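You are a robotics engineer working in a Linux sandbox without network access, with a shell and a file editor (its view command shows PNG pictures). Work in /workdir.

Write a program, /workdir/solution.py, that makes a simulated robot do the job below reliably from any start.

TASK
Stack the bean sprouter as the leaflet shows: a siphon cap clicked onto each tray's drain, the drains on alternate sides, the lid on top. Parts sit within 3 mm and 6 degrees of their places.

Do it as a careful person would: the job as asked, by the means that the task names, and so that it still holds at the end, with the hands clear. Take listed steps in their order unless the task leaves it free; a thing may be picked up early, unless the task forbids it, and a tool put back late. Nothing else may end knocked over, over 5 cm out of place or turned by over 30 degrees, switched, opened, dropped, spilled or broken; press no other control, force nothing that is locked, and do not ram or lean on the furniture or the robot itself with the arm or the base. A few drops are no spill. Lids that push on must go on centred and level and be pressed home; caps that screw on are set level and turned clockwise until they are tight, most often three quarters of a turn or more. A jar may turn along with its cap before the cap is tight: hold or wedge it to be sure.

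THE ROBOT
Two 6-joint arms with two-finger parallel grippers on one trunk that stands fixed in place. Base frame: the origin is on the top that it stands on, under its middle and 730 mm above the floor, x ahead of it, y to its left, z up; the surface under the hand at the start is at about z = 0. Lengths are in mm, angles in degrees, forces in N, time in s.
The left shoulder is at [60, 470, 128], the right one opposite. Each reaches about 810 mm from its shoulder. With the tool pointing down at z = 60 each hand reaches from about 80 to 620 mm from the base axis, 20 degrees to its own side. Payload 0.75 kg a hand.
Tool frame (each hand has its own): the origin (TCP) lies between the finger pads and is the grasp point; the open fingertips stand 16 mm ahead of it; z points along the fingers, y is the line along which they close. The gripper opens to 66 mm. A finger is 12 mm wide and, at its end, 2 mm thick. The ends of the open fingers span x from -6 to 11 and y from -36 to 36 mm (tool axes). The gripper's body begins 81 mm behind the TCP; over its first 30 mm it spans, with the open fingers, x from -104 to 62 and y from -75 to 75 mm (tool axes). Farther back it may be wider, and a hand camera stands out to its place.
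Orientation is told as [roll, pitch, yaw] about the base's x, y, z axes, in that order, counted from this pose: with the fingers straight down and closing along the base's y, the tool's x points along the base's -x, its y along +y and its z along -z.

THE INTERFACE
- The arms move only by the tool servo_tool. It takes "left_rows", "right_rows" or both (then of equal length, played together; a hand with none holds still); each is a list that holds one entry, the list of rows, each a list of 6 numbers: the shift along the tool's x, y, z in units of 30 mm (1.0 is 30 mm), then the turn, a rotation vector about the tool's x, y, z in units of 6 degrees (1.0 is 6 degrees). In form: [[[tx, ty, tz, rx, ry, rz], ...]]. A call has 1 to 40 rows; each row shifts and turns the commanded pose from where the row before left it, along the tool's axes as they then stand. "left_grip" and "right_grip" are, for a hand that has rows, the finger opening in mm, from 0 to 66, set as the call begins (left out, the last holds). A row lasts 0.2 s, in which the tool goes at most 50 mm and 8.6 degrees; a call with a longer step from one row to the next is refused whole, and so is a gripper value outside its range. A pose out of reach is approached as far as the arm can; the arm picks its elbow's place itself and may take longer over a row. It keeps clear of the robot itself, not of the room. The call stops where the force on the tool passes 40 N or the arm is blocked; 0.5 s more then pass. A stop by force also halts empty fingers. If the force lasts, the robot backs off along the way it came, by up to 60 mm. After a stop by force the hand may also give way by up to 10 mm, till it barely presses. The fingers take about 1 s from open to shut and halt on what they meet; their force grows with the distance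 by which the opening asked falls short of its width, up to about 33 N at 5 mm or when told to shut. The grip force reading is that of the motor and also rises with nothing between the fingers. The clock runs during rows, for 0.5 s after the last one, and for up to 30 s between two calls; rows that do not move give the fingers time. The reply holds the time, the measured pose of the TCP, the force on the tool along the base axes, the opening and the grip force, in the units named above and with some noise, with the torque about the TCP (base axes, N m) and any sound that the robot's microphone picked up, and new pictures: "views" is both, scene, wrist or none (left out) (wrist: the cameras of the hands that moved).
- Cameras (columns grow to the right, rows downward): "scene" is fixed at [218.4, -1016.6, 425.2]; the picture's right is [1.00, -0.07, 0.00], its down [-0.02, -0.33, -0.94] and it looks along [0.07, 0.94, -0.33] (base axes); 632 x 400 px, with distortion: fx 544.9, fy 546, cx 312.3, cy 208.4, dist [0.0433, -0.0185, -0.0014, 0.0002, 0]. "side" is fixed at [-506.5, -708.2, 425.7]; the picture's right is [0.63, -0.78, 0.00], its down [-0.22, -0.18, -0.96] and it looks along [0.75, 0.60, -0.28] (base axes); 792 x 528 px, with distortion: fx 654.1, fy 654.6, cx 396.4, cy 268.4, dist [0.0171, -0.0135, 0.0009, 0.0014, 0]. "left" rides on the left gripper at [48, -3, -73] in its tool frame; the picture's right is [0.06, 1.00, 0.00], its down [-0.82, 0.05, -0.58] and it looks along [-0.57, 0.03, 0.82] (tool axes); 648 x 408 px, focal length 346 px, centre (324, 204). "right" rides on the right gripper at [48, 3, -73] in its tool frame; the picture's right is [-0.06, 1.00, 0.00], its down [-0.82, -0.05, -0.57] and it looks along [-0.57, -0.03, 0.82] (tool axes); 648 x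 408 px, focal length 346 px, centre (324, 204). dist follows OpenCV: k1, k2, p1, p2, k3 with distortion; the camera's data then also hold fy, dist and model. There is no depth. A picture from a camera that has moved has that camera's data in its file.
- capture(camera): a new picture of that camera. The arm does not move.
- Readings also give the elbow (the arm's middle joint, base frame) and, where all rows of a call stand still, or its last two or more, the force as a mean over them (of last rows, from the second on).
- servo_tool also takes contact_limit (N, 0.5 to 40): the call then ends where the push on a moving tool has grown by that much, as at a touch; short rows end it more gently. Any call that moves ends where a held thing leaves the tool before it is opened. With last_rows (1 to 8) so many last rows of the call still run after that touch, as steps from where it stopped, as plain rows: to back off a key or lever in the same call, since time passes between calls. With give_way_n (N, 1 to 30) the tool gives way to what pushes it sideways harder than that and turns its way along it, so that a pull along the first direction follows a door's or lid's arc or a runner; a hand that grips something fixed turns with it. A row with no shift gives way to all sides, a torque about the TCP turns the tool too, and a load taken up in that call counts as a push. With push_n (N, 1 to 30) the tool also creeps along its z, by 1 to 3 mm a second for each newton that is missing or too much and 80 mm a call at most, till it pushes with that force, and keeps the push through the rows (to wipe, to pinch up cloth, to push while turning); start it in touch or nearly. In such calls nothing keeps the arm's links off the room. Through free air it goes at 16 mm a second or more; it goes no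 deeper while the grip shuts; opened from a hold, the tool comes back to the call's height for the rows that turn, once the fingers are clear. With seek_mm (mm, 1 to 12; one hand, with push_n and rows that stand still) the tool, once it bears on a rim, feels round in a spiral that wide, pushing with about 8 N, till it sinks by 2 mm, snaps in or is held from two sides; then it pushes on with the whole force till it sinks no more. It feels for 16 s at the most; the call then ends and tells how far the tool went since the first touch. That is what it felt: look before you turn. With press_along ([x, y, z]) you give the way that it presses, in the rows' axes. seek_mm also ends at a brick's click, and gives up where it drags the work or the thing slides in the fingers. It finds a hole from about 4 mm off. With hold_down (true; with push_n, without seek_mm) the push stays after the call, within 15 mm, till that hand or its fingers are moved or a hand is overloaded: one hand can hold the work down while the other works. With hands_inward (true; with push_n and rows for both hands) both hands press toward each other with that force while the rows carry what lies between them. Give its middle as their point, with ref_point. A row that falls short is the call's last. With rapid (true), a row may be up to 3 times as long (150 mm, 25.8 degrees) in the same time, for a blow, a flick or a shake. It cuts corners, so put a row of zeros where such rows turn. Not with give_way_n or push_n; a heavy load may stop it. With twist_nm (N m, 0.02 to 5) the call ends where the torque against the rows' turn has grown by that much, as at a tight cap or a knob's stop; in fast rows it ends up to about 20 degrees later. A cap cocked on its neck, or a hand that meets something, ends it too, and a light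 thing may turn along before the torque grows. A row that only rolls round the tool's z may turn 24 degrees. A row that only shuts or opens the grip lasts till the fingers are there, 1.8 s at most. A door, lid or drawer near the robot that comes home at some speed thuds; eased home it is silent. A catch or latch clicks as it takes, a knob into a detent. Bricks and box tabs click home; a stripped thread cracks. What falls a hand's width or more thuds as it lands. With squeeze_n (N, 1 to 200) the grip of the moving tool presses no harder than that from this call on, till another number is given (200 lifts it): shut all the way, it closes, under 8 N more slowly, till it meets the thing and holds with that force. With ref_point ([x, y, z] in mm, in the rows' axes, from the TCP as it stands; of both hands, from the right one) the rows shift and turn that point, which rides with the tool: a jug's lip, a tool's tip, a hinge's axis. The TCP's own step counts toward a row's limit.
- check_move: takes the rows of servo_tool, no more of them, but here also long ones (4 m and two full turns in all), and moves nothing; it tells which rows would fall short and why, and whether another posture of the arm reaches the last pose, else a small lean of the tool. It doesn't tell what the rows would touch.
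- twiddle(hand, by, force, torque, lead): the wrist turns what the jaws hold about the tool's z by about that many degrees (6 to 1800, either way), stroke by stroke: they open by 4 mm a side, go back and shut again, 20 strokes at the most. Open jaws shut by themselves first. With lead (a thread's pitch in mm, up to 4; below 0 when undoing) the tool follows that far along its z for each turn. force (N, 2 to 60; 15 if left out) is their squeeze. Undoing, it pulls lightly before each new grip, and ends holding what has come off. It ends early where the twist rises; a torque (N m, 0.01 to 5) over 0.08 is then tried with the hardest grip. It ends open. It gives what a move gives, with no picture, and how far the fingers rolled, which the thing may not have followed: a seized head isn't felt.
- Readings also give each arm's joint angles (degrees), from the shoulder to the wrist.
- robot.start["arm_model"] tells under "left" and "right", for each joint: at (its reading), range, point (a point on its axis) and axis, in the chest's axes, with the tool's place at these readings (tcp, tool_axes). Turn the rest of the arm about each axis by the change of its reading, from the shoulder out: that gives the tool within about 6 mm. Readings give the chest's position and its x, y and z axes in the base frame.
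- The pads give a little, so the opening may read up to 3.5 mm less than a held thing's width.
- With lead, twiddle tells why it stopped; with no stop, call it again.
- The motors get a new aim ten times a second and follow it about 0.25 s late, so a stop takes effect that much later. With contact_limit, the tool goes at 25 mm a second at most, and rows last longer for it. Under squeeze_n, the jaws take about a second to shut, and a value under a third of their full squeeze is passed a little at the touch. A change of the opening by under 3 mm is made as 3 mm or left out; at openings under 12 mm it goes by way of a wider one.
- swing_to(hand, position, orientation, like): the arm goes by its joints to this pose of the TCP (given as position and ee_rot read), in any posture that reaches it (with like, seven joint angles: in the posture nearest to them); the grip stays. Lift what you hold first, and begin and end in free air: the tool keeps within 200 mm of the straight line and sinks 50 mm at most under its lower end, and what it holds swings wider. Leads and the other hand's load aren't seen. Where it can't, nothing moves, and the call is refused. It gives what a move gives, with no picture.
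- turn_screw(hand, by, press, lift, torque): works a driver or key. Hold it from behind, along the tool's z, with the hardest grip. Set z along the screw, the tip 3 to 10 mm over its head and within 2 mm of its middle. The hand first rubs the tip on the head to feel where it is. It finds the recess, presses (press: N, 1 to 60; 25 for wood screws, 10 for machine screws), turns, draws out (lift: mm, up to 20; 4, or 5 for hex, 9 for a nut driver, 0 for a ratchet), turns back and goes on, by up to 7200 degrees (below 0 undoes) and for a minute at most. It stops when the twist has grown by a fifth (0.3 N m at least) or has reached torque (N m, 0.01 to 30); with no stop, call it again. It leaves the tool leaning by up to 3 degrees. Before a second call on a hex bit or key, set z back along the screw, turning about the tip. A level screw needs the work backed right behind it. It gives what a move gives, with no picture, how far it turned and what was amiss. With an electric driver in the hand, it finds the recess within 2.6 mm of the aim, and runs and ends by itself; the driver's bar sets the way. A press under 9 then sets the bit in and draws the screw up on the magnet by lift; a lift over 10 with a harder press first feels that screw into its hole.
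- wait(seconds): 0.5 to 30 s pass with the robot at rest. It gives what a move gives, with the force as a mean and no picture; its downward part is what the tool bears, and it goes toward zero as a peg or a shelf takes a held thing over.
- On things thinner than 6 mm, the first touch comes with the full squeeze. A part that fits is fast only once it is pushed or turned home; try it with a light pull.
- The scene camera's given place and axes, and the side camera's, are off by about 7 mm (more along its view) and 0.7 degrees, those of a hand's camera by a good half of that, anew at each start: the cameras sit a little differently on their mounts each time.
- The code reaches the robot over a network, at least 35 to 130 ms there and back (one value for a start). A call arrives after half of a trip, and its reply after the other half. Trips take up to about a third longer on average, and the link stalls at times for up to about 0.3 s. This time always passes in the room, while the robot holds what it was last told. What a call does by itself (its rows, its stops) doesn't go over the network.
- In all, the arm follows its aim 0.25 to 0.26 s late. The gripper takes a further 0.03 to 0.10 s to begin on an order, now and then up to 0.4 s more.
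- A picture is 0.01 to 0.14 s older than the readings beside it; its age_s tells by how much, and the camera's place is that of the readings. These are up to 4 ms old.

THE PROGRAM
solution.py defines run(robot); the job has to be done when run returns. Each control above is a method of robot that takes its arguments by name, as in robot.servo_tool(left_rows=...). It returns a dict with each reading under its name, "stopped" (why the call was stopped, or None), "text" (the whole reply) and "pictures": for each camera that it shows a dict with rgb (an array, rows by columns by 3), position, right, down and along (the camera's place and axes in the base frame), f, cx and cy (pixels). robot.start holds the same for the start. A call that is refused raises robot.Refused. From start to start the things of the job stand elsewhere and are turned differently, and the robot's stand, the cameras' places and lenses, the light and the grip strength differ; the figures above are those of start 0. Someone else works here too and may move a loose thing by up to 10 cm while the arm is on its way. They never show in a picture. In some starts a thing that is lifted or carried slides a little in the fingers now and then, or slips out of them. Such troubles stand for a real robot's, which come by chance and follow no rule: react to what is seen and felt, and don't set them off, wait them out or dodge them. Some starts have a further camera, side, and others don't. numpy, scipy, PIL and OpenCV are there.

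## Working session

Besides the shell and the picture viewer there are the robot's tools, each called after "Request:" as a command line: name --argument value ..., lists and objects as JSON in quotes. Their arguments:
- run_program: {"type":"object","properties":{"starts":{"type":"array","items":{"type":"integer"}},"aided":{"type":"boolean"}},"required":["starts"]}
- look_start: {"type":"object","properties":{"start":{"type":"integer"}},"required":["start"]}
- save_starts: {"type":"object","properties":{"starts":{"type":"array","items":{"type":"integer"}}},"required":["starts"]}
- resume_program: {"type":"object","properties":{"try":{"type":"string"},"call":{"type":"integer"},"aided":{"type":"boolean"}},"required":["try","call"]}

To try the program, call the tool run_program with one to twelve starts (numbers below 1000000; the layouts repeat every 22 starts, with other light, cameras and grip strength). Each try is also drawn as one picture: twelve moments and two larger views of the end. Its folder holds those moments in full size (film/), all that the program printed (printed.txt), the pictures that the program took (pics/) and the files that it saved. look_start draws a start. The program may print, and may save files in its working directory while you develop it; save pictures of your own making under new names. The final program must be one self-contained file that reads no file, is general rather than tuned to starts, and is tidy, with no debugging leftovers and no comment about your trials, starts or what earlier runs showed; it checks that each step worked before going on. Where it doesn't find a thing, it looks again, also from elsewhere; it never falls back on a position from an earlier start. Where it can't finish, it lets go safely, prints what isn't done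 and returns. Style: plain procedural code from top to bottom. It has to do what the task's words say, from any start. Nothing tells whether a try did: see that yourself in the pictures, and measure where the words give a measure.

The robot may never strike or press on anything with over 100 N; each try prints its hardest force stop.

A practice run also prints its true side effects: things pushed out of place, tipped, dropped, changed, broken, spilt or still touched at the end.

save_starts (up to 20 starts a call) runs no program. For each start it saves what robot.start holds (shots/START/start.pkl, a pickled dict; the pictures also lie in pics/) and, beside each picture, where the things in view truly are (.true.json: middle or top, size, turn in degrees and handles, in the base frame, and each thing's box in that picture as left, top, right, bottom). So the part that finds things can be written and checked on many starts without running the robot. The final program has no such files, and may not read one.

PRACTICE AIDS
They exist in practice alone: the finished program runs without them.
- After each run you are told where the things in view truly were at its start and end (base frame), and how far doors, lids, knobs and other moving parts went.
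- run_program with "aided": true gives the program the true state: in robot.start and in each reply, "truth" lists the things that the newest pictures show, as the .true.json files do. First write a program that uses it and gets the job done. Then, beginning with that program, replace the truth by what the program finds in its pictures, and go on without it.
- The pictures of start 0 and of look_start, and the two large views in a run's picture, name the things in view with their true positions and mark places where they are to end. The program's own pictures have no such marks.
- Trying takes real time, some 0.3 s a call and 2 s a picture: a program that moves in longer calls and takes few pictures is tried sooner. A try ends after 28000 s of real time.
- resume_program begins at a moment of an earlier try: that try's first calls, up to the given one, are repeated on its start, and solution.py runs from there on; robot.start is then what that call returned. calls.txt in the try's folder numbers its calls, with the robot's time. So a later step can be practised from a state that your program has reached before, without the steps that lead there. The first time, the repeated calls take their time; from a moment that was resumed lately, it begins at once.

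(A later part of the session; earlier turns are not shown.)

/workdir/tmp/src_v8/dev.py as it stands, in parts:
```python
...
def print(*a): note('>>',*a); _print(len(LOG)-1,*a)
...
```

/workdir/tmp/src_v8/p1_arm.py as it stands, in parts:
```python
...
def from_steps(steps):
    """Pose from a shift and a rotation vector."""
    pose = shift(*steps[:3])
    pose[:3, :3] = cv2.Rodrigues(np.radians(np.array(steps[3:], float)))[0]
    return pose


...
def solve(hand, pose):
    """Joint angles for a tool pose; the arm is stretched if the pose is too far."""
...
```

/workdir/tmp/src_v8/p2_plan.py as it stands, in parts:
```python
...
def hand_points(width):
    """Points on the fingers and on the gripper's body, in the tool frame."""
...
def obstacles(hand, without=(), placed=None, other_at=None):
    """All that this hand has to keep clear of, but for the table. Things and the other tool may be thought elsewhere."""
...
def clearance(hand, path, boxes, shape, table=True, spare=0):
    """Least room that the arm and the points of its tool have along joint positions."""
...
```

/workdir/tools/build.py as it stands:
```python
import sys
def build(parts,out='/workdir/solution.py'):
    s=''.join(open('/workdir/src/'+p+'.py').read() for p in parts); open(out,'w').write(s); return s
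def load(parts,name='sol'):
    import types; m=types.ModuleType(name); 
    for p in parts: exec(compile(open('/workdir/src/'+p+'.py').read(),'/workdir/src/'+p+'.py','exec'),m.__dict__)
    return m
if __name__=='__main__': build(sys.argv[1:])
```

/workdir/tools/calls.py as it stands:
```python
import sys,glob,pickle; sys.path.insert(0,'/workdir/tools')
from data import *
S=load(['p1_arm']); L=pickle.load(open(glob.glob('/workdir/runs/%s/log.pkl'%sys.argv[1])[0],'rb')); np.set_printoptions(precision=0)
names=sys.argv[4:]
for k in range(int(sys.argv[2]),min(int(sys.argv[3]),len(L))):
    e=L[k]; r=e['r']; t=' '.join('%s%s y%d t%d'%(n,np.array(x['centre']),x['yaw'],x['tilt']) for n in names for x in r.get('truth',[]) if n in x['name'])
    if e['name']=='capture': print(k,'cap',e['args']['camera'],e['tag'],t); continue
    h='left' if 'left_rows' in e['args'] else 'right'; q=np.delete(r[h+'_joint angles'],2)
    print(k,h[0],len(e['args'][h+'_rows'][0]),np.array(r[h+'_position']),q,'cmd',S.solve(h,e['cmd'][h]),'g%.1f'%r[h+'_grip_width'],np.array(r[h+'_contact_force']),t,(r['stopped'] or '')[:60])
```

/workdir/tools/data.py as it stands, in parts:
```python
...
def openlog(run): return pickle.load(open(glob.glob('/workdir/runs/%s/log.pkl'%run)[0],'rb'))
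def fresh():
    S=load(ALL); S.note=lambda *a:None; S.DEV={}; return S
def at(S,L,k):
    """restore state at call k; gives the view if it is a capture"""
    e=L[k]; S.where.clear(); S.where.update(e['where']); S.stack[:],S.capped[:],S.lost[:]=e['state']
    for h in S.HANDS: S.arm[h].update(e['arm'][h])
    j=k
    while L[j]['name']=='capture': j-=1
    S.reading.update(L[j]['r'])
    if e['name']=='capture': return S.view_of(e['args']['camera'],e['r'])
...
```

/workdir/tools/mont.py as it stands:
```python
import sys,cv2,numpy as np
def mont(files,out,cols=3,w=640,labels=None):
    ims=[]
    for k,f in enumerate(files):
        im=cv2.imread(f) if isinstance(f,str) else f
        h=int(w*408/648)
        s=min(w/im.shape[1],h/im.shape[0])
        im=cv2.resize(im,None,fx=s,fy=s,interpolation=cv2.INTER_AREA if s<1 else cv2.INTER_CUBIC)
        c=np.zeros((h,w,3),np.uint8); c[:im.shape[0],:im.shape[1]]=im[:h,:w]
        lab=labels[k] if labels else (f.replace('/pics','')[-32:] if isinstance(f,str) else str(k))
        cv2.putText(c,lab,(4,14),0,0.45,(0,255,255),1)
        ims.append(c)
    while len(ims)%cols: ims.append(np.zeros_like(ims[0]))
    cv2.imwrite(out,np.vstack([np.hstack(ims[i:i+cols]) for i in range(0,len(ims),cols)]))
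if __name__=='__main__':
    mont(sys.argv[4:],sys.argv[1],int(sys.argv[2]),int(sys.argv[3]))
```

```bash
cd /workdir; cat src/p5_move.py; cat tools/offs.py tools/sum.py
```

```text
# ---------------------------------------------------------------- moving and looking

def park(hand):
    return shift(270, -470 * SIDE[hand], 250) @ DOWN


def check(hand, stopped):
    if stopped:
        if 'left the tool' not in stopped:
            arm[hand]['barred'].append(joints(hand))
        raise Retry('the %s arm was stopped: %s' % (hand, stopped))


def go(hand, pose, speed=30.):
    path = find_way(hand, pose)
    if path is None:
        raise Retry('the %s hand has no free way' % hand)
    check(hand, follow(hand, path, speed))
    learn_lead(hand)


def slide(hand, pose, grip=None):
    """Moves the tool slowly on a straight line."""
    check(hand, follow(hand, line(hand, tool(hand), pose, 6.), 8., grip))


def raised(pose, height):
    return shift(0, 0, height) @ pose


def shoulder_turn(hand, q, depth):
    """The turn of the shoulder that lowers the tool by so much."""
    pose, points, axes = chain(hand, q)
    return np.degrees(-depth / np.cross(axes[1], pose[:3, 3] - points[1])[2]) * np.eye(6)[1]


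def over(hand, pose, height):
    """The pose from which the shoulder alone brings the tool down to the given one."""
    q = solve(hand, pose)
    return forward(hand, q - shoulder_turn(hand, q, height))


def lower(hand, z):
    """Lowers the tool to this height by the shoulder alone: while the other joints rest, it keeps its line."""
    state, q = arm[hand], motors(hand)
    command = solve(hand, state['command'])
    state['sense'][1] = 1
    command[1] = q[1] + lead(hand, q, state['sense'])[1] - .3
    for _ in range(2):
        step = shoulder_turn(hand, q, tool(hand)[2, 3] - z)
        stopped = send(hand, [forward(hand, command + step * share) for share in (.25, .5, .75, 1, 1)])
        command = command + step
        if stopped or not .7 < tool(hand)[2, 3] - z < 3:
            break
    return stopped


def ease_off(hand):
    """Takes the shoulder's push off whatever the tool rests on."""
    state, q = arm[hand], motors(hand)
    command = solve(hand, state['command'])
    state['sense'][1] = 0
    command[1] = min(command[1], q[1] + lead(hand, q, state['sense'])[1])
    send(hand, [forward(hand, command)] * 2)


def bear_down(hand, force):
    """Adds to the joints' commands what it takes for the fingertips to push straight down harder by this force."""
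    pose, points, axes = chain(hand, motors(hand))
    torque = -force * np.cross(axes, carry(pose @ PAD, [0, 0, 6]) - points)[:, 2] / 1000
    command = solve(hand, arm[hand]['command'])
    return send(hand, [forward(hand, command + share * torque / STIFFNESS) for share in (.33, .67, 1)])


def look(hand):
    """Takes a picture. A big thing in whose place it shows bare table is noted as lost."""
    view = view_of(hand, robot.capture(camera=hand))
    for name in where:
        size = (60, 11, 8) if name == 'rack' else (65, 45, .7 * TOP[name]) if name in TOP else None
        known = name in lost + stack[:-1] + [arm[holder]['load'] for holder in HANDS]
        if size and not known and bare_share(view, where[name], *size) > .1:
            lost.append(name)
    return view


def viewpoints(hand, target, slants, distance, boxes, aim=20):
    """Poses with room round them from which the hand's camera sees the target, each with its bearing and slant."""
    shape = np.vstack([hand_points(66), load_points(hand)])
    for slant in slants:
        for bearing in range(0, 360, 15):
            pose = view_pose(hand, target, bearing, slant, distance, aim)
            q = solve(hand, pose)
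            if in_range(q) > 4 and clearance(hand, [q], boxes, shape) > 22:
                yield pose, bearing, slant


def travel(hand, pose):
    """The longest way that a joint has to turn to get there."""
    return np.abs(solve(hand, pose) - joints(hand)).max()


def pinch(place, bearing, tilt):
    """Tool pose with the pads at the place. The fingers close across the bearing and point along it by the tilt."""
    return shift(*place) @ turn(2, bearing) @ turn(1, -tilt) @ DOWN @ inverse(PAD)


def room_for(hand, pose, width, boxes, height=35):
    """The room that the hand has on its way straight down to a pose; a joint's degree to spare counts as 2 mm."""
    shape = hand_points(width)
    heights = carry(pose, shape)[:, 2]
    path = [solve(hand, raised(pose, z)) for z in (0, height / 3, height)]
    spare = 2 * min(in_range(q) for q in path)
    if heights.min() < 1 or spare < 0:
        return -1
    return min(clearance(hand, path, boxes, shape, table=False), heights[-len(BODY_POINTS):].min(), spare)


# ---------------------------------------------------------------- choosing grasps

def seat(name, lower_pose):
    return lower_pose @ shift(0, 0, TOP[BELOW[name]] - FOOT)


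def thickness(name, grasp):
    """How much of a tray's wall or of the lid's knob this grasp has between the jaws."""
    return 3 if name in TRAYS else 44 if abs(grasp[0, 1]) > .7 else 16


def plan_carry(hand, name, seats, placed=None):
    """Score, grasp and seat of the best way to take a tray by a wall, or the lid by its knob, to one of the seats."""
    best = (-99, None, None)
    boxes = obstacles(hand, [name], placed, park(OTHER[hand]))
    walls = [((0, -53.5, 35), 0), ((0, 53.5, 35), 0), ((-73.5, 0, 35), 90), ((73.5, 0, 35), 90)]
    for place, along in [((0, 0, 23), 0), ((0, 0, 23), 90)] if name == 'lid' else walls:
        for bearing in (along, along + 180):
            for tilt in (0, -10, 10, -20, 20, -30, 30):
                grasp = pinch(place, bearing, tilt)
                start, size = where[name] @ grasp, thickness(name, grasp)
                room = min(room_for(hand, start, size + 30, boxes, 60), room_for(hand, raised(start, 45), 66, boxes, 0))
                for pose in seats if room > 4 else ():
                    least = min(room, room_for(hand, pose @ grasp, size + 22, boxes))
                    way = np.abs(solve(hand, start) - solve(hand, pose @ grasp)).max()
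                    score = min(least, 26) - abs(tilt) / 4 - way / 40 - along / 9 + whim(1)
                    if least > 4 and score > best[0]:
                        best = score, grasp, pose
    return best


def posture(pose):
    """1 for a cap that stands on its mouth, -1 for one on its closed end, 0 for one that lies."""
    return int(pose[2, 2] / .85)


def cap_grasps(name, tilts, boxes, hand='right'):
    """Room, opening, tool pose and the cap's pose, with its y along the jaws, for each grasp; the roomiest first."""
    pose, grasps = where[name], []
    if posture(pose):
        sides = [(bearing, 18) for bearing in range(0, 360, 30)]
    else:
        sides = [(heading(pose[:3, 2]) + turned, size) for turned, size in ((0, 18), (180, 18), (90, 23), (270, 23))]
    for bearing, size in sides:
        cap = shift(*pose[:3, 3]) @ turn(2, bearing) @ turn(1, 90 - 90 * posture(pose)) if posture(pose) else pose
        for tilt in tilts:
            tips = 6 * np.cos(np.radians(tilt)) + 5 * abs(np.sin(np.radians(tilt)))
            place = pose[:3, 3] + (5.5 * UP if posture(pose) else 2 * (size == 18) * pose[:3, 2] + (tips - 6) * UP)
            for higher in (0, 3):
                grasp = pinch(place + higher * UP, bearing, tilt)
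                room, width = max((min(room_for(hand, grasp, size + 2 * gap, boxes), gap), size + 2 * gap)
                                  for gap in (13, 7, 4))
                if room > 0:
                    grasps.append((room - 2 * higher - (size - 18) / 2 - (tilt / 30) ** 2 + whim(1), width, grasp, cap))
                if room > 5:
                    break
    return sorted(grasps, key=lambda grasp: -grasp[0])


def free_spots(near, boxes):
    """Places on the table with room round them, the nearest first."""
    spots = np.array([(x, y, 9.) for x in range(130, 480, 30) for y in range(-530, -40, 30)])
    spots = spots[distances(spots, boxes) > 32]
    return spots[np.argsort(np.linalg.norm(spots - near, axis=1))]


def plan_standing(name, boxes, later):
    """Opening, grasp, cap pose and goal of a move that stands a lying cap on its mouth; None if there is none.

    The goal is clear of the later obstacles too.
    """
    if posture(where[name]):
        return None
    for room, width, grasp, cap in cap_grasps(name, (45, 50, -45), boxes):
        held = inverse(grasp) @ cap
        if room < 5 or carry(shift(0, 0, CAP_LENGTH / 2) @ inverse(held), hand_points(width))[:, 2].min() < 3:
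            continue
        for x, y, _ in free_spots(cap[:3, 3], later):
            if max(room_for('right', pinch((x, y, 17), bearing, 0), 44, later) for bearing in (0, 90, 270)) > 15:
                goals = [shift(x, y, CAP_LENGTH / 2) @ turn(2, spin) for spin in range(0, 360, 30)]
                rooms = [min(room_for('right', goal @ inverse(held), 36, boxes), 18) for goal in goals]
                if max(rooms) > 9:
                    ways = [np.abs(solve('right', goal @ inverse(held)) - solve('right', grasp)).max() for goal in goals]
                    return width, grasp, cap, goals[np.argmax(rooms - np.divide(ways, 50))]
    return None


def plan_laying(hand, name, boxes, later):
    """The same for a move that lays a cap where the right hand can stand it up later."""
    tilts = (45, -45) if posture(where[name]) else range(-60, 61, 15)
    for _, width, grasp, cap in cap_grasps(name, tilts, boxes, hand)[:8]:
        held = inverse(grasp) @ cap
        for spot in free_spots(cap[:3, 3], later):
            for yaw in range(0, 360, 30):
                if min(room_for('right', pinch(spot + 2 * UP, yaw + off, 45), 44, later) for off in (-12, 12)) > 13:
                    for spin in (0, 180):
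                        goal = cap_frame(spot, -turn(2, yaw)[:3, 0]) @ turn(2, spin)
                        if room_for(hand, goal @ inverse(held), 36, boxes) > 10:
                            return width, grasp, cap, goal
    return None


def best_spin(drain, held, boxes):
    """The room that there is to bring a held cap down on the top of a drain, and the turn of its mouth for that."""
    goals = [drain @ turn(2, spin) for spin in range(0, 360, 15)]
    rooms = [room_for('right', goal @ shift(0, 0, -5) @ inverse(held), 28, boxes, 72) for goal in goals]
    return max(rooms), goals[np.argmax(rooms)]


def ways_to_press(drain):
    """Score, hand and tool pose of each way to set the fingertips' lowest edge on the middle of a drain's cap."""
    ways = []
    for hand in HANDS:
        boxes = obstacles(hand, other_at=park(OTHER[hand]))
        for tilt in (0, 12, -12):
            for bearing in range(0, 360, 15):
                pose = pinch(drain + 12 * UP, bearing, tilt) @ shift(-5 * np.sign(tilt), 0, -6)
                room = min(room_for(hand, pose, 0, boxes, 55), 15)
                ways += [(room - 2 * abs(tilt) - travel(hand, pose) / 15 + whim(2), hand, pose)] * bool(room > 2)
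    return ways


def plan_fitting(name, tray, boxes):
    """Opening, grasp and cap pose for taking a standing cap to a tray's drain; None if there are none."""
    best, plan = 3, None
    for tilt in (0, 10, -10, 20, -20, 30) if posture(where[name]) == 1 else ():
        for room, width, grasp, cap in cap_grasps(name, [tilt], boxes)[:1]:
            score = min(best_spin(where[tray] @ shift(*DRAIN), inverse(grasp) @ cap, boxes)[0], 2 * room, 24) - abs(tilt) / 5
            if score > best:
                best, plan = score, (width, grasp, cap)
    return plan
import sys,glob,re,numpy as np
np.set_printoptions(suppress=True,precision=2,linewidth=170)
R=[]
for d in sorted(sum([glob.glob('/workdir/runs/%s_start*'%a) for a in sys.argv[1:]],[])):
    N=open(d+'/notes.txt').read().split('\n'); first=None
    for i,l in enumerate(N):
        w=l.split()
        if w[1:2]==['base'] and 'T[' in l:
            T=np.array([[int(x) for x in p.split(':')] for p in re.findall(r'-?\d+:-?\d+',l)]); 
            if N[i+1].split()[1:2]==['off']:
                off=[float(x) for x in re.findall(r'-?\d+\.\d*',N[i+1])][:2]; last=not any(' off ' in m for m in N[i+2:])
                R.append(np.r_[off,T.ravel(),last])
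R=np.array(R); E=R[:,:2]-R[:,8:10]
print(len(R),'measured-true lid: mean',E.mean(0),'sd',E.std(0))
F=R[R[:,-1]>0]; print('final',len(F),'mean',F[:,:10].mean(0),'sd',F[:,:10].std(0))
print('orange dist',np.unique(np.hypot(F[:,6],F[:,7]).round(1),return_counts=True))
print('measured',np.sort(np.hypot(R[:,0],R[:,1])).round(1))
import sys,os; sys.path.insert(0,'/workdir/tools')
from data import *
# one line a try: end offsets from the dish, straightening rounds, slip-on attempts, presses, hardest reading
for d in sorted(sum([glob.glob('/workdir/runs/%s_start*'%a) for a in sys.argv[1:]],[])):
    L=pickle.load(open(d+'/log.pkl','rb')); T={}; N=[l.split() for l in open(d+'/notes.txt') if l.strip()]
    for e in L:
        for t in e['r'].get('truth') or []:
            for n in ('dish','green','yellow','orange','lid'):
                if n in t['name']: T[n]=np.array(t['centre'])
    F=max((np.linalg.norm(e['r'].get(h+'_contact_force',0)),k) for k,e in enumerate(L) for h in ('left','right') if e['name']=='servo_tool')
    c=lambda w:sum(l[1:2]==[w] for l in N)
    off=[T[n][:2]-T['dish'][:2] for n in ('green','yellow','orange','lid')]
    print(os.path.basename(d),' '.join('%d:%d'%tuple(o) for o in off),'max %.1f'%max(np.linalg.norm(o) for o in off),'rounds',c('off'),'hover',c('edge'),'slips',c('low'),'press',[l[2] for l in N if l[1:2]==['pressed']],'F %.0f@%d'%F,'retry',c('>>')-1)
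```

```bash
cd /workdir; export OMP_NUM_THREADS=1; for d in runs/040_start* runs/041_start*; do echo $d; grep -A1 ' base ' $d/notes.txt | grep -v '^--' | sed -e 's/base.*T\[/T[/' | paste -sd' ' | cut -c1-330; done
```

```text
runs/040_start104

runs/040_start125
426 T[256. 10.] 0:-1 0:-1 -1:-2 0:-1 z175 428 part [ 2.1 -1.4 1.4 0.2 0.3 -0.1] 0.72 'gap 2.0' 448 T[256. 10.] 0:-1 0:-1 0:-1 0:0 z174 448 off [-0.1 -0.8 0. ]
runs/040_start126
415 T[213. 13.] -1:-1 -2:-2 -2:-1 -2:0 z175 417 part [-2.1 -2.6 1. 0.5 -0.1 0.1] 0.71 'gap 2.3' 437 T[213. 13.] 0:0 0:1 0:0 -1:0 z174 437 off [-0.7 -0.4 0. ]
runs/040_start127
447 T[264. 10.] 1:-1 1:-2 0:-3 0:-4 z174 449 part [ 1.3 -0.7 0.4 -0.1 0.3 0.1] 0.71 'gap 0.8' 468 T[265. 10.] 0:0 1:0 0:0 1:0 z174 468 off [ 0.5 -0. 0. ]
runs/040_start128
422 T[270. 26.] 0:-1 1:-2 2:-3 3:-4 z174 424 part [-2.3 2.2 -0.7 -0.6 0.4 0.2] 0.69 'gap 2.2' 445 T[270. 26.] 0:-1 1:-1 2:0 1:1 z174 445 off [0.4 1.2 0. ]
runs/040_start129
461 T[287. 10.] 0:0 -1:-1 0:-2 1:-1 z175 463 part [-0.9 -0.7 0.4 0.5 0.5 0.4] 0.68 'gap 1.4' 480 T[287. 10.] 0:-1 -1:-1 1:0 0:1 z174 480 off [0.7 1.1 0. ] 500 T[287. 10.] 0:1 0:1 0:0 -1:0 z174 500 off [-0.4 -0.3 0. ]
runs/040_start130
376 T[180. -7.] -1:-1 -2:-2 -3:-2 -2:-1 z175 378 part [-1.1 -2.2 1. 0.3 -0. -0. ] 0.71 'gap 1.4' 399 T[180. -7.] 0:0 0:0 1:0 0:-1 z174 399 off [-0.3 -0.6 0. ]
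runs/040_start131
441 T[171. 22.] 0:-1 1:-3 1:-4 1:-3 z176 443 part [-0. -0.8 0.5 0.1 0.3 -0.5] 0.89 'gap 1.0' 462 T[171. 22.] 1:0 1:0 1:0 1:1 z174 462 off [-0.4 -0.1 0. ]
runs/040_start132
389 T[234. 12.] 0:-1 1:-2 1:-2 1:-1 z175 391 part [ 1.2 -1.3 0.8 -0.6 -0.8 0.3] 0.65 'gap 2.4' 409 T[234. 12.] 0:-1 1:-2 1:-2 1:-1 z174 409 off [ 0.4 -0.6 0. ]
runs/040_start133
406 T[221. 4.] -1:-1 0:-1 1:0 2:0 z175 408 part [-0.8 -1.8 0.3 0.1 0.2 0. ] 0.89 'gap 1.0' 426 T[221. 4.] -1:0 1:1 0:0 -1:0 z174 426 off [-0.7 -0.3 0. ]
runs/040_start134
407 T[244. -49.] 0:-1 0:-1 -1:-1 0:0 z174 409 part [-1.1 0.4 0.1 -0.1 0.1 -0.3] 0.75 'gap 0.3' 429 T[244. -49.] 0:0 0:1 0:0 -1:-1 z174 429 off [-1.1 -1. 0. ] 450 T[244. -49.] 0:1 1:0 1:0 1:0 z174 450 off [0.4 0.2 0. ]
runs/040_start135
473 T[295. 4.] 0:-2 -1:-3 0:-4 1:-5 z175 475 part [-0.1 -0.4 0.8 0.7 0.3 0.2] 0.7 'gap 1.9' 494 T[295. 4.] 1:-1 0:-1 -1:-1 -1:0 z174 494 off [-1.1 0.9 0. ] 515 T[295. 4.] 1:-1 0:-1 -1:-2 0:-2 z174 515 off [ 0.2 -1.3 0. ] 537 T[295. 4.] 1:-1 0:-1 0:-1 1:-1 z174 537 off [0.7 0.1 0. ]
runs/041_start104
478 T[213. 13.] 0:-1 0:-1 0:-1 1:-2 z174 480 part [-1.2 1. -0.3 -0.3 0.2 -0.4] 0.72 'gap 0.6' 495 T[213. 13.] 0:0 1:0 1:-1 0:-1 z174 495 off [ 0.4 -0.3 0. ]
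runs/041_start136
434 T[251. 26.] 0:0 0:0 0:0 0:-1 z175 436 part [-1.8 0.3 -0.1 0.2 0.4 -0.5] 0.72 'gap 0.8' 454 T[251. 26.] 1:1 2:1 2:1 2:1 z174 454 off [1.8 0.1 0. ] 474 T[251. 26.] 0:1 1:2 2:1 1:1 z174 474 off [0.4 0.4 0. ]
runs/041_start137
431 T[229. -21.] 0:-1 -1:-2 0:-3 0:-2 z175 433 part [ 1.9 -1.3 1.4 -0.1 0.1 0.3] 0.69 'gap 1.6' 453 T[229. -21.] 0:-1 1:-1 1:-1 0:0 z174 453 off [-0. 0.4 0. ]
runs/041_start138
393 T[200. -8.] -1:0 -2:-1 -3:-1 -3:0 z175 395 part [-0.1 -2.2 0.5 0.3 0. 0.1] 0.64 'gap 1.2' 414 T[200. -8.] -1:0 0:0 1:0 1:-1 z174 414 off [ 0.9 -0.6 0. ]
runs/041_start139
428 T[293. -3.] -1:-1 -1:-1 -1:-1 0:0 z175 430 part [ 2. -1.2 0.8 0.3 -0.6 -0.2] 0.78 'gap 1.8' 451 T[293. -3.] -1:0 0:0 1:-1 0:-1 z174 451 off [-0.4 -1.3 0. ] 474 T[293. -3.] -1:1 0:0 1:0 0:1 z174 474 off [-0.2 0.2 0. ]
runs/041_start140
398 T[294. -16.] 0:-1 -1:0 -1:0 -1:1 z174 400 part [ 0.8 1.1 -0.7 -0.2 0.1 -0.3] 0.65 'gap 0.4' 418 T[294. -16.] -1:1 0:0 0:0 0:1 z174 418 off [ 0.1 -0.2 0. ]
runs/041_start141
439 T[267. -24.] 1:0 2:-1 2:-2 2:-2 z174 441 part [-0.8 0. -0.1 0.1 0.4 -0.4] 0.81 'gap 0.5' 459 T[267. -24.] 1:0 1:-1 2:-1 2:0 z174 459 off [1.3 0.2 0. ]
runs/041_start142
411 T[208. 14.] -1:-1 -2:-1 -4:-1 -4:1 z177 413 part [ 1.1 1.2 2.5 0.3 -1.2 0.3] 0.9 'gap 4.3' 432 T[208. 14.] -1:-1 -1:-1 -1:-1 -1:-1 z174 432 off [-1.7 -1.1 0. ] 453 T[208. 14.] -1:0 0:0 1:0 1:0 z174 453 off [0.3 0.2 0. ]
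runs/041_start143
419 T[194. 36.] 0:0 0:-2 0:-3 1:-3 z174 421 part [ 0.8 2.6 -0.3 -0.3 0.1 -0.1] 0.81 'gap 1.7' 440 T[194. 36.] 0:0 0:-2 -1:0 -1:0 z174 440 off [-1.3 0.5 0. ] 463 T[194. 36.] 0:-1 0:-2 -1:-2 -1:-2 z174 463 off [-1.4 -1.4 0. ] 486 T[194. 36.] 0:-1 0:0 0:0 0:0 z174 486 off [-0.2 -0.3 0. ]
runs/041_start144
397 T[187. -33.] -1:-1 -2:-3 -2:-3 -1:-4 z174 399 part [-1.6 -3.1 1.3 -0.9 -0.3 -0.4] 0.71 'gap 2.5' 419 T[187. -33.] 0:-1 1:-2 0:-2 -1:-2 z174 419 off [-1.6 -1.1 0. ] 441 T[187. -33.] 0:-1 0:-1 0:-2 0:-2 z174 441 off [-0.6 -1. 0. ]
runs/041_start145
434 T[282. -5.] 1:-1 2:-2 1:-3 1:-2 z175 436 part [-0.3 -0.7 0.4 0.4 0.5 0. ] 0.7 'gap 1.4' 453 T[282. -5.] 0:0 1:1 2:0 1:0 z174 453 off [1.1 0.6 0. ]
runs/041_start146
362 T[136. 14.] 0:0 1:0 2:0 1:0 z175 364 part [-0.8 -0.7 0.7 -0.6 -0.6 0.3] 0.67 'gap 2.0' 378 T[135. 14.] 1:0 2:-1 3:0 2:0 z174 378 off [ 0.7 -0.3 0. ]
```

```bash
cd /workdir; export OMP_NUM_THREADS=1; python3 tools/calls.py 041_start146 262 272 | cut -c1-260; grep -n -B3 -A3 '!!' runs/041_start146/notes.txt | cut -c1-200 | head -60
```

```text
262 r 5 [196.   1. 163.] [75. 30. 59. -2. 94. -9.] cmd [75. 30. 59. -1. 94. -9.] g2.4 [-2. -6.  1.]  
263 r 5 [196.   2. 163.] [75. 30. 59. -2. 94. -9.] cmd [75. 31. 59. -1. 94. -9.] g2.4 [0. 2. 7.]  
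264 cap left set orange 
265 r 5 [196.   2. 158.] [75. 31. 59. -2. 94. -9.] cmd [75. 31. 59. -1. 94. -9.] g25.5 [ -5. -16.  -4.]  
266 r 9 [196.   1. 200.] [ 75.  32.  49.  -2. 103.  -9.] cmd [ 75.  32.  49.  -1. 103.  -9.] g25.5 [ -7. -23. -11.]  
267 cap left after orange 
268 l 39 [ 95. 213.  93.] [ 94.   3. 118. -15.  83.  49.] cmd [  0. -28. 112.  -1.  94.  -5.] g65.5 [0. 1. 2.]  stopped in row 17 (left hand): the force on the tool passed 
269 l 23 [278. 465. 242.] [  0. -26. 113.   1.  94.   5.] cmd [ -1. -28. 112.  -0.  94.  -6.] g65.5 [  1.  -2. -10.]  
270 r 28 [ 268. -476.  247.] [ -1. -27. 112.  -1.  97.  -3.] cmd [  0. -28. 112.  -2.  98.  -2.] g25.5 [10.  1.  8.]  
271 r 5 [ 267. -477.  247.] [ -1. -27. 112.  -1.  97.  -3.] cmd [  0. -28. 112.  -2.  98.  -2.] g65.5 [8. 1. 3.]  
33-137 tray [0.5 0.4 0.8 0.1 0. 0.1] 0.81 0.36
34-137 hole None
35-137 on drain right [ 0.5 -0.2 0. ] T[ 0. 0.4 -14.5] t0
36:144 !! snap
37-144 pressed 3 [ 0.7 -1.4 -5.2] {'' 'snap'} [1.8 6.9 22.0] None T[ 0. 0.4 -15.5] t0
38-145 == stack the yellow tray
39-149 look yellow [-1.4 2.1 0.2 -0.1 0.4 -0. ] 0.83 0.78 2.6
--
64-228 tray [ 0. -0.3 0.6 -0. -0.1 -0.1] 0.9 0.14
65-228 hole None
66-228 on drain right [-1. 0. 0.] T[ -0. -0.4 -14.5] t0
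67:237 !! snap
68-237 pressed 4 [ 1.1 1.1 -5.2] {'' 'snap'} [3.3 9.1 22.3] None T[ -0. -0.4 -15.5] t0
69-238 == stack the orange tray
70-242 look orange [ 0.2 0.6 0.5 -0.4 -0.5 -0.2] 0.98 0.98 2.1
--
78-264 part [-0.4 0.5 1.1 0.2 -0.4 -0. ] 0.83 'gap 1.9'
79-267 part [-0.7 0.4 0.6 0.4 0.3 0.1] 0.87 'gap 1.3'
80-267 == click a cap into the orange tray
81:268 !! stopped in row 17 left hand: the force on the tool passed its limit at 41 N the reading
82-268 >> Trying again: the left arm was stopped: stopped in row 17 left hand: the force on the tool passed its limit at 41 N the readings are from after the stop; the commanded pose is now the measur
83-273 inspect cap1 [ 419.2 -259.4 12.2] [ 2.6 -0.2 -1.1 -0.5 0.2 -0. ] vote 1.41 0.98
84-277 above cap [ 1.6 -1.7 -0.2] axis 2 'vote 0.96' 0.99
--
96-320 tray [-3.5 -0.6 0.2 0.1 0.1 0.2] 0.49 0.23
97-320 hole None
98-320 on drain right [4. 0.8 0. ] T[ 0. -0.6 -14.5] t0
99:329 !! snap
100-329 pressed 4 [ 1.5 1.5 -4.3] {'' 'snap'} [-0.3 -10.9 10.6] None T[ 0. -0.6 -15.5] t0
101-330 == put the lid on
102-334 look lid [-0.6 -0.1 0.2 0.1 -0.2 -0.1] 1.0 0.95 -0.6
```

```bash
cd /workdir; export OMP_NUM_THREADS=1; cat tools/data.py; python3 - <<'E'
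import sys; sys.path.insert(0,'tools')
from data import *
S,L=openlog('041_start146') if False else (None,None)
L=pickle.load(open('runs/041_start146/log.pkl','rb'))
e=L[268]; print(e['r']['text'][:1500]); 
rows=np.array(e['args']['left_rows'][0]); print(rows.round(2))
print(L[266]['r']['left_position'],L[266]['r']['left_joint angles'],e['r']['left_joint angles'])
for t in L[267]['r']['truth']: print(t['name'],t['centre'])
E
```

```text
import sys,glob,pickle,time; sys.path.insert(0,'/workdir/tools')
import numpy as np, cv2
from build import load
from mont import mont
np.set_printoptions(suppress=True,precision=2,linewidth=170)
cv2.setNumThreads(1)
def logs(st): return pickle.load(open(sorted(glob.glob(f'/workdir/runs/009_start{st}/log.pkl')+glob.glob(f'/workdir/runs/01[01]_start{st}/log.pkl'))[0],'rb'))
def views_of(S,L,tag):
    V=[]
    for e in L:
        if e['tag']!=tag: continue
        S.reading.update(e['r'])
        for h in e['r']['pictures']:
            if len(e['args'][h+'_rows'][0])==40 and np.abs(e['args'][h+'_rows'][0][-1]).max()>1e-6: continue
            V.append(S.view_of(h,e['r']))
    return V
def true_poses(S,L):
    out={}; k=0; T=[]
    for e in L:
        for t in e['r'].get('truth',[]):
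            if not any(u['name']==t['name'] and np.allclose(u['centre'],t['centre'],atol=3) for u in T): T.append(t)
    for t in T:
        for n in ('dish','green','yellow','orange','lid','rack','leaflet'):
            if n in t['name']: out[n]=S.shift(*t['centre'][:2],0)@S.turn(2,t['yaw']+(90 if n=='rack' else 0))
        if 'siphon' in t['name']: out['cap%d'%k]=t; k+=1
    return out
def bgr(S,v): return np.clip(S.image_of(v),0,255).astype(np.uint8)[...,::-1].copy()
ALL=['p1_arm','p2_plan','p3_vision','p4_survey','p4b_caps','p5_move','p6_steps']
def openlog(run): return pickle.load(open(glob.glob('/workdir/runs/%s/log.pkl'%run)[0],'rb'))
def fresh():
    S=load(ALL); S.note=lambda *a:None; S.DEV={}; return S
def at(S,L,k):
    """restore state at call k; gives the view if it is a capture"""
    e=L[k]; S.where.clear(); S.where.update(e['where']); S.stack[:],S.capped[:],S.lost[:]=e['state']
    for h in S.HANDS: S.arm[h].update(e['arm'][h])
    j=k
    while L[j]['name']=='capture': j-=1
    S.reading.update(L[j]['r'])
    if e['name']=='capture': return S.view_of(e['args']['camera'],e['r'])
def load_(S,e):
    S.where.clear(); S.where.update(e['where']); S.stack[:],S.capped[:],S.lost[:]=e['state']
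    for h in S.HANDS: S.arm[h].update(e['arm'][h])
    S.reading.update(e['rd']); return S.view_of(e['args']['camera'],e['r'])
clock: 571.2
left_position: [95.3, 212.7, 92.9]
left_ee_rot: [27.4, 5.4, -48.6]
left_contact_force: [0.0, 1.2, 1.6]
left_wrist_torque: [-0.28, -0.19, -0.04]
left_grip_width: 65.5
left_grip_force: 0.0
left_joint angles: [93.9, 2.9, 0.0, 118.3, -15.4, 82.8, 49.1]
left_elbow: [55.1, 395.9, 424.9]
right_position: [197.3, 1.7, 199.6]
right_ee_rot: [-1.1, 4.3, 83.3]
right_contact_force: [1.8, 4.6, 2.8]
right_wrist_torque: [-0.33, 0.18, -0.03]
right_grip_width: 25.5
right_grip_force: 0.0
right_joint angles: [74.5, 32.1, 0.0, 48.8, -1.8, 103.4, -9.3]
right_elbow: [116.0, -268.0, 351.0]
left joints allow a turn about the tool's z of: [220.0, -120.0]
chest position: [-0.1, 0.1, 128.0]
chest axes: [[1.0, 0.0, 0.0], [0.0, 1.0, 0.0], [0.0, 0.0, 1.0]]
stops so far: 1, the hardest at 41 N
stopped in row 17 (left hand): the force on the tool passed its limit at 41 N (the readings are from after the stop); the commanded pose is now the measured one
[[ 0.05 -0.01  0.45 -0.32  0.12  0.13]
 [ 0.03  0.06  0.18 -0.13  0.07  0.07]
 [ 0.07  0.05  0.21 -0.13  0.13  0.07]
 [ 0.04  0.08  0.26 -0.18  0.1   0.09]
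 [ 0.05  0.1   0.31 -0.22  0.13  0.11]
 [ 0.07  0.12  0.38 -0.27  0.16  0.13]
 [ 0.08  0.15  0.46 -0.32  0.2   0.16]
 [ 0.1   0.17  0.54 -0.37  0.25  0.19]
 [ 0.13  0.2   0.62 -0.42  0.31  0.22]
 [ 0.16  0.24  0.71 -0.47  0.38  0.25]
 [ 0.19  0.26  0.79 -0.51  0.46  0.28]
 [ 0.23  0.29  0.86 -0.54  0.54  0.31]
 [ 0.28  0.31  0.93 -0.55  0.63  0.34]
 [ 0.33  0.33  0.99 -0.55  0.73  0.37]
 [ 0.39  0.34  1.03 -0.53  0.82  0.4 ]
 [ 0.45  0.33  1.06 -0.5   0.91  0.43]
 [ 0.51  0.32  1.07 -0.44  0.99  0.46]
 [ 0.39  0.34  0.81 -0.09  0.9   0.27]
 [-0.16  0.4  -0.34  0.71 -0.04 -0.39]
 [-0.18  0.36 -0.37  0.71 -0.04 -0.39]
 [-0.14  0.4  -0.22  0.58  0.03 -0.38]
 [-0.16  0.38 -0.24  0.58  0.03 -0.38]
 [-0.25  0.84 -0.46  1.07 -0.04 -0.77]
 [-0.21  0.85 -0.49  0.96 -0.13 -0.77]
 [-0.16  0.84 -0.5   0.84 -0.21 -0.75]
 [-0.12  0.81 -0.5   0.72 -0.27 -0.72]
 [-0.08  0.75 -0.49  0.6  -0.31 -0.67]
 [-0.05  0.68 -0.47  0.49 -0.33 -0.61]
 [-0.03  0.61 -0.44  0.39 -0.33 -0.54]
 [-0.01  0.53 -0.4   0.3  -0.32 -0.47]
 [ 0.    0.45 -0.36  0.23 -0.29 -0.4 ]
 [ 0.01  0.37 -0.31  0.17 -0.26 -0.34]
 [ 0.02  0.31 -0.26  0.13 -0.22 -0.28]
 [ 0.02  0.25 -0.22  0.09 -0.19 -0.23]
 [ 0.02  0.2  -0.18  0.07 -0.16 -0.19]
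 [ 0.01  0.17 -0.15  0.05 -0.13 -0.15]
 [ 0.01  0.14 -0.13  0.04 -0.12 -0.13]
 [ 0.01  0.13 -0.12  0.03 -0.11 -0.12]
 [ 0.    0.   -0.   -0.    0.    0.  ]]
[14.9, 120.1, 298.0] [106.9, -9.1, 0.0, 89.4, -17.1, 87.5, 65.2] [93.9, 2.9, 0.0, 118.3, -15.4, 82.8, 49.1]
sprouter drip dish [136.0, 14.0, 23.0]
green sprouting tray [136.0, 13.0, 62.0]
yellow sprouting tray [136.0, 12.0, 102.0]
orange sprouting tray [136.0, 12.0, 142.0]
vented sprouter lid [390.0, -444.0, 15.0]
siphon cap [143.0, 56.0, 100.0]
siphon cap [129.0, -32.0, 60.0]
siphon cap [416.0, -264.0, 9.0]
leaflet [500.0, -20.0, 133.0]
peg rack [278.0, -278.0, 9.0]
```

```bash
cd /workdir; cat src/p2_plan.py
```

```text
# ---------------------------------------------------------------- the things and the room

TRAYS = ('green', 'yellow', 'orange')
CAPS = ('cap0', 'cap1', 'cap2')
BELOW = {'green': 'dish', 'yellow': 'green', 'orange': 'yellow', 'lid': 'orange'}
TOP = {'dish': 45., 'green': 46., 'yellow': 46., 'orange': 46., 'lid': 10.}
FOOT = 6.
FLOOR = 8.
DRAIN = np.array([45., 0., 25.])
CAP_RADIUS, CAP_LENGTH = 9., 23.

where = {}
stack = ['dish']
capped = []
lost = []
setbacks = []
chance = np.random.default_rng(0)


def whim(size):
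    """A random amount that grows with each setback, so that a step that went wrong is tried in another way."""
    return size * min(len(setbacks), 3) * chance.normal()


def box_points(low, high, spacing):
    """Points on the surface of a box."""
    ticks = [np.linspace(a, b, int((b - a) / spacing) + 2) for a, b in zip(low, high)]
    grid = np.stack(np.meshgrid(*ticks), -1).reshape(-1, 3)
    return grid[((grid == low) | (grid == high)).any(1)]


def solids(name):
    """A thing's boxes in its own frame, as (low corner, high corner, rounding)."""
    if name.startswith('cap'):
        return [((0, 0, -4), (0, 0, 4), 10)]
    if name == 'lid':
        return [((-75, -55, 0), (75, 55, 10), 0), ((-25, -8, 10), (25, 8, 30), 0)]
    if name == 'rack':
        return [((-70, -20, 0), (70, 20, 10), 0), ((-48, -3, 10), (48, 3, 17), 0)]
    if name == 'tower':
        return [((-75, -55, 0), (75, 55, 165), 6)]
    if name == 'leaflet':
        return [((-210, -96.5 + .73 * z, z), (210, 96.5, z + 15), 0) for z in range(0, 265, 15)]
    top = TOP[name]
    return [((-75, -55, 0), (75, 55, FLOOR), 0), ((-75, -55, 0), (-72, 55, top), 0), ((72, -55, 0), (75, 55, top), 0),
            ((-75, -55, 0), (75, -52, top), 0), ((-75, 52, 0), (75, 55, top), 0)]


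HAND_BODY = [((-30, -62, -111), (25, 62, -81), 0), ((-32, -30, -200), (27, 30, -111), 0),
             ((-104, -24, -145), (-30, 24, -96), 0), ((36, -14, -100), (62, 14, -72), 0)]
BODY_POINTS = np.vstack([box_points(low, high, 24) for low, high, _ in HAND_BODY])


def hand_points(width):
    """Points on the fingers and on the gripper's body, in the tool frame."""
    z = np.r_[np.arange(16, -40, -5.), -50, -60, -70, -81]
    back, front = np.maximum(-1.4 + .365 * (z - 16), -28), np.minimum(8.3 - .205 * (z - 16), 22)
    fingers = [np.column_stack([x, side * (width / 2 + y), z]) for side in (-1, 1) for x in (back, front)
               for y in (0 * z, 2.1 - .425 * (z - 16))]
    return np.vstack(fingers + [BODY_POINTS])


def rod(start, end, radius):
    along = unit(end - start)
    across = unit(np.cross(along, [.6, .8, .01]))
    pose = from_axes(along, across, np.cross(along, across), start)
    return pose, (0, 0, 0), (np.linalg.norm(end - start), 0, 0), radius


def as_boxes(boxes):
    """Axes, middles, half sizes and roundings of boxes that are given as (pose, low, high, rounding)."""
    poses, low, high, rounding = (np.array(column, float) for column in zip(*boxes))
    middle = np.einsum('bij,bj->bi', poses[:, :3, :3], (low + high) / 2) + poses[:, :3, 3]
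    return poses[:, :3, :3], middle, (high - low) / 2, rounding


def arm_boxes(hand, at=None):
    """An arm with its load and a margin; its tool may be thought elsewhere."""
    pose, points, _ = chain(hand, joints(hand) if at is None else solve(hand, at))
    boxes = [(pose, low, high, 25) for low, high, _ in HAND_BODY] + [(pose, (-10, -40, -81), (10, 40, 16), 25)]
    if arm[hand]['load']:
        boxes += [(pose @ arm[hand]['held'], *solid) for solid in solids(arm[hand]['load'])]
    return boxes + [rod(points[0], points[2], 70), rod(points[2], points[4], 55)]


def obstacles(hand, without=(), placed=None, other_at=None):
    """All that this hand has to keep clear of, but for the table. Things and the other tool may be thought elsewhere."""
    here = np.eye(4)
    boxes = [(here, (0, 0, 0), (0, 0, 20), 48), (here, (-30, 0, 0), (0, 0, 700), 25),
             (here, (-900, 580, 0), (900, 900, 900), 0)]
    for y in (-470, 470):
        boxes += [(shift(60, y, 0) @ turn(2, a), (-108, -62, 0), (108, 62, 88), 7) for a in (0, 60, 120)]
        boxes.append((here, (60, y, 0), (60, y, 165), 68))
    boxes += arm_boxes(OTHER[hand], other_at)
    if 'leaflet' not in where:
        boxes += [(here, (390 + .73 * z, -330, z), (700, 330, z + 15), 0) for z in range(0, 265, 15)]
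    for name, pose in {**where, **(placed or {})}.items():
        if name not in without and name not in (arm['left']['load'], arm['right']['load']):
            boxes += [(pose, *solid) for solid in solids(name)]
    return as_boxes(boxes)


def distances(points, boxes):
    """Distance from each point to the nearest box."""
    axes, middle, half, rounding = boxes
    beyond = np.abs((points[None] - middle[:, None]) @ axes) - half[:, None]
    outside = np.sqrt((np.maximum(beyond, 0) ** 2).sum(2))
    return (outside + np.minimum(beyond.max(2), 0) - rounding[:, None]).min(0)


def load_points(hand):
    name = arm[hand]['load']
    if name is None:
        return np.zeros((0, 3))
    points = [box_points(np.subtract(low, r), np.add(high, r), 22) for low, high, r in solids(name)]
    return carry(arm[hand]['held'], np.vstack(points))


def clearance(hand, path, boxes, shape, table=True, spare=0):
    """Least room that the arm and the points of its tool have along joint positions."""
    least, barred = 99., [q for q in arm[hand]['barred'] if np.abs(q - joints(hand)).max() > 9]
    for q in path:
        if in_range(q) < spare or any(np.abs(q - other).max() < 6 for other in barred):
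            return -50
        pose, points, _ = chain(hand, q)
        outline = carry(pose, shape)
        crank = points[0] + (turn(2, q[0]) @ turn(1, q[1]))[:3, 2] * 300
        links = np.vstack([crank, np.linspace(points[2], points[4], 7)])
        room = distances(np.vstack([links, outline]), boxes)
        room[:8] -= [42] + [35] * 7
        folded = distances(outline, (np.eye(3)[None], np.array([(points[0] + points[2]) / 2]),
                                     np.array([[0, 0, 60.]]), np.array([65.])))
        least = min(least, room.min(), folded.min(), outline[:, 2].min() if table else 99)
        if least < -20:
            break
    return least


def between(hand, start, end):
    """Joint positions from one to the other; a tray is kept level on the way."""
    path = list(np.linspace(start, end, int(np.abs(end - start).max() / 4) + 2)[1:])
    if arm[hand]['load'] in TRAYS:
        held = arm[hand]['held']
        trays = [forward(hand, q) @ held for q in path[:-1]]
        path[:-1] = [solve(hand, level(tray, tray[2, 3]) @ inverse(held)) for tray in trays]
    return path


def find_way(hand, goal):
    """Joint positions that lead up, across and down to the goal, as low as there is room for; None if there are none."""
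    boxes, shape = obstacles(hand), np.vstack([hand_points(max(arm[hand]['grip'], opening(hand))), load_points(hand)])

    def room(path):
        return clearance(hand, path, boxes, shape, spare=min(0, in_range(joints(hand)) - 1))

    def rise(pose):
        """The way straight up, as far as it is within reach and gets no tighter."""
        path = [solve(hand, pose)]
        least = min(16, room(path) - 2) if room(path) > 2 else -40
        for z in np.arange(15, 330 - pose[2, 3], 15):
            q = solve(hand, shift(0, 0, z) @ pose)
            if room([q]) < least:
                break
            path.append(q)
        return path

    def upto(path, z):
        return path[:1] + [q for q in path[1:] if forward(hand, q)[2, 3] < z]

    if room([solve(hand, goal)]) < 0:
        return None
    out, back = rise(tool(hand)), rise(goal)
    tries = [(z, None) for z in range(0, 360, 30)]
    tries += zip(chance.uniform(100, 300, 200), chance.normal([0, -10, 0, 0, 0, 0], [25, 18, 18, 15, 15, 30], (200, 6)))
    for need in (16, 6, 0):
        for z, detour in tries:
            up, down = upto(out, z), upto(back, z)[::-1]
            via = (up[-1] + down[0]) / 2 + (0 if detour is None else detour)
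            over = up[-1:] + between(hand, up[-1], via) + between(hand, via, down[0])
            if np.abs(np.diff(over, axis=0)).max() < 25 and room(over) >= need:
                return up[1:] + over[1:] + down[1:]
    return None


def view_pose(hand, target, bearing, slant, distance, aim=20):
    """Tool pose from which the camera has the target just above the fingers; slant is counted from straight down."""
    sight = turn(2, bearing) @ turn(1, -slant)
    camera = np.asarray(target, float) + distance * sight[:3, 2]
    return shift(*camera) @ sight @ turn(1, aim) @ DOWN @ shift(*-MOUNT[hand][:3, 3])
```

```bash
cd /workdir; export OMP_NUM_THREADS=1; python3 - <<'E'
import sys; sys.path.insert(0,'tools')
from data import *
S=fresh(); L=openlog('041_start146')
at(S,L,267)
c=L[267]['arm']['left']['command']
rows=np.array(L[268]['args']['left_rows'][0])*[30,30,30,6,6,6]
boxes=S.obstacles('left'); shape=S.hand_points(66)
for i,r in enumerate(rows):
    c=c@S.from_steps(r); q=S.solve('left',c)
    print(i+1,c[:3,3],q,'%.0f'%S.clearance('left',[q],boxes,shape))
E
cat src/x_lid.py; cat tools/mk.sh
```

```text
1 [ 19.8  116.66 288.16] [-105.71   -8.16   90.03   16.59   86.92  -64.26] 27
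2 [ 21.49 117.01 282.58] [-105.43   -7.85   90.67   16.54   86.82  -63.86] 28
3 [ 22.38 117.79 275.78] [-105.1    -7.5    91.42   16.14   86.71  -63.4 ] 30
4 [ 24.81 118.59 268.02] [-104.71   -7.08   92.32   16.07   86.58  -62.85] 32
5 [ 27.83 119.82 258.59] [-104.23   -6.56   93.43   15.98   86.42  -62.16] 34
6 [ 31.58 121.72 247.17] [-103.64   -5.93   94.78   15.88   86.23  -61.33] 34
7 [ 36.13 124.54 233.64] [-102.93   -5.16   96.41   15.75   85.99  -60.33] 34
8 [ 41.59 128.68 217.83] [-102.1    -4.26   98.34   15.59   85.71  -59.14] 27
9 [ 47.97 134.55 199.88] [-101.12   -3.2   100.59   15.41   85.39  -57.76] 16
10 [ 55.28 142.68 179.85] [-99.99  -1.98 103.18  15.2   85.01 -56.16] 11
11 [ 63.37 153.58 158.2 ] [-98.72  -0.59 106.12  14.95  84.59 -54.36] 10
12 [ 72.03 167.75 135.43] [-97.3    0.95 109.38  14.68  84.11 -52.35] 8
13 [ 80.94 185.65 112.24] [-95.74   2.65 112.97  14.38  83.59 -50.14] 20
14 [ 89.65 207.55  89.48] [-94.05   4.49 116.87  14.05  83.02 -47.74] -50
15 [ 97.64 233.52  68.12] [-92.25   6.47 121.03  13.7   82.41 -45.18] -50
16 [104.32 263.35  49.2 ] [-90.34   8.56 125.43  13.32  81.76 -42.47] 4
17 [109.16 296.47  33.69] [-88.35  10.74 130.02  12.93  81.08 -39.65] 3
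18 [114.66 323.91  26.48] [-85.19  11.9  133.52  12.37  80.72 -36.72] -4
19 [125.35 317.65  37.27] [-80.99   8.96 132.31  11.88  81.58 -35.2 ] 8
20 [136.04 311.38  48.07] [-76.9    6.42 130.8   11.1   82.45 -33.63] 19
21 [147.43 310.54  56.54] [-72.78   4.41 129.92  10.56  83.02 -32.13] 28
22 [158.83 309.71  65.  ] [-68.71   2.7  128.8    9.83  83.66 -30.58] 37
23 [182.11 312.86  83.09] [-60.74  -0.92 126.85   8.6   84.84 -27.6 ] 44
24 [204.39 320.56 101.8 ] [-53.09  -4.39 124.99   7.41  85.97 -24.75] 50
25 [224.41 332.06 120.6 ] [-45.83  -7.67 123.21   6.28  87.03 -22.04] 39
26 [241.36 346.26 138.98] [-39.04 -10.73 121.56   5.21  88.03 -19.51] 33
27 [254.84 361.97 156.49] [-32.8  -13.55 120.03   4.23  88.94 -17.18] 30
28 [264.91 378.05 172.76] [-27.14 -16.1  118.65   3.34  89.77 -15.07] 30
29 [271.9  393.57 187.52] [-22.09 -18.36 117.42   2.55  90.51 -13.19] 32
30 [276.36 407.86 200.62] [-17.67 -20.35 116.34   1.85  91.16 -11.54] 36
31 [278.87 420.51 211.98] [-13.85 -22.06 115.41   1.25  91.72 -10.12] 41
32 [280.01 431.35 221.64] [-10.62 -23.51 114.63   0.74  92.19  -8.91] 46
33 [280.26 440.41 229.7 ] [ -7.93 -24.71 113.97   0.31  92.58  -7.91] 51
34 [279.99 447.84 236.34] [ -5.72 -25.7  113.43  -0.04  92.91  -7.08] 55
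35 [279.44 453.9  241.78] [ -3.9  -26.51 112.99  -0.32  93.17  -6.41] 48
36 [278.76 458.88 246.28] [ -2.4  -27.18 112.62  -0.56  93.4   -5.84] 42
37 [278.03 463.12 250.14] [ -1.11 -27.76 112.31  -0.76  93.58  -5.36] 38
38 [277.23 466.98 253.68] [  0.07 -28.29 112.02  -0.95  93.76  -4.92] 33
39 [277.23 466.98 253.68] [  0.07 -28.29 112.02  -0.95  93.76  -4.92] 33
def run(r):
    global robot
    st=start_number(); src=open('/workdir/tmp/resume.txt').read().split()[0]+'_start%d'%st
    k=[int(l.split()[0]) for l in open('/workdir/runs/%s/notes.txt'%src) if '== put the lid' in l][0]
    robot=r; restore(src,k)
    persist(stack_up,'lid'); persist(lambda _:None,None)
cd /workdir; python3 tools/build.py p1_arm p2_plan p3_vision p4_survey p4b_caps p5_move p6_steps "$@" dev; python3 -c "import solution"
python3 tools/lint.py
```

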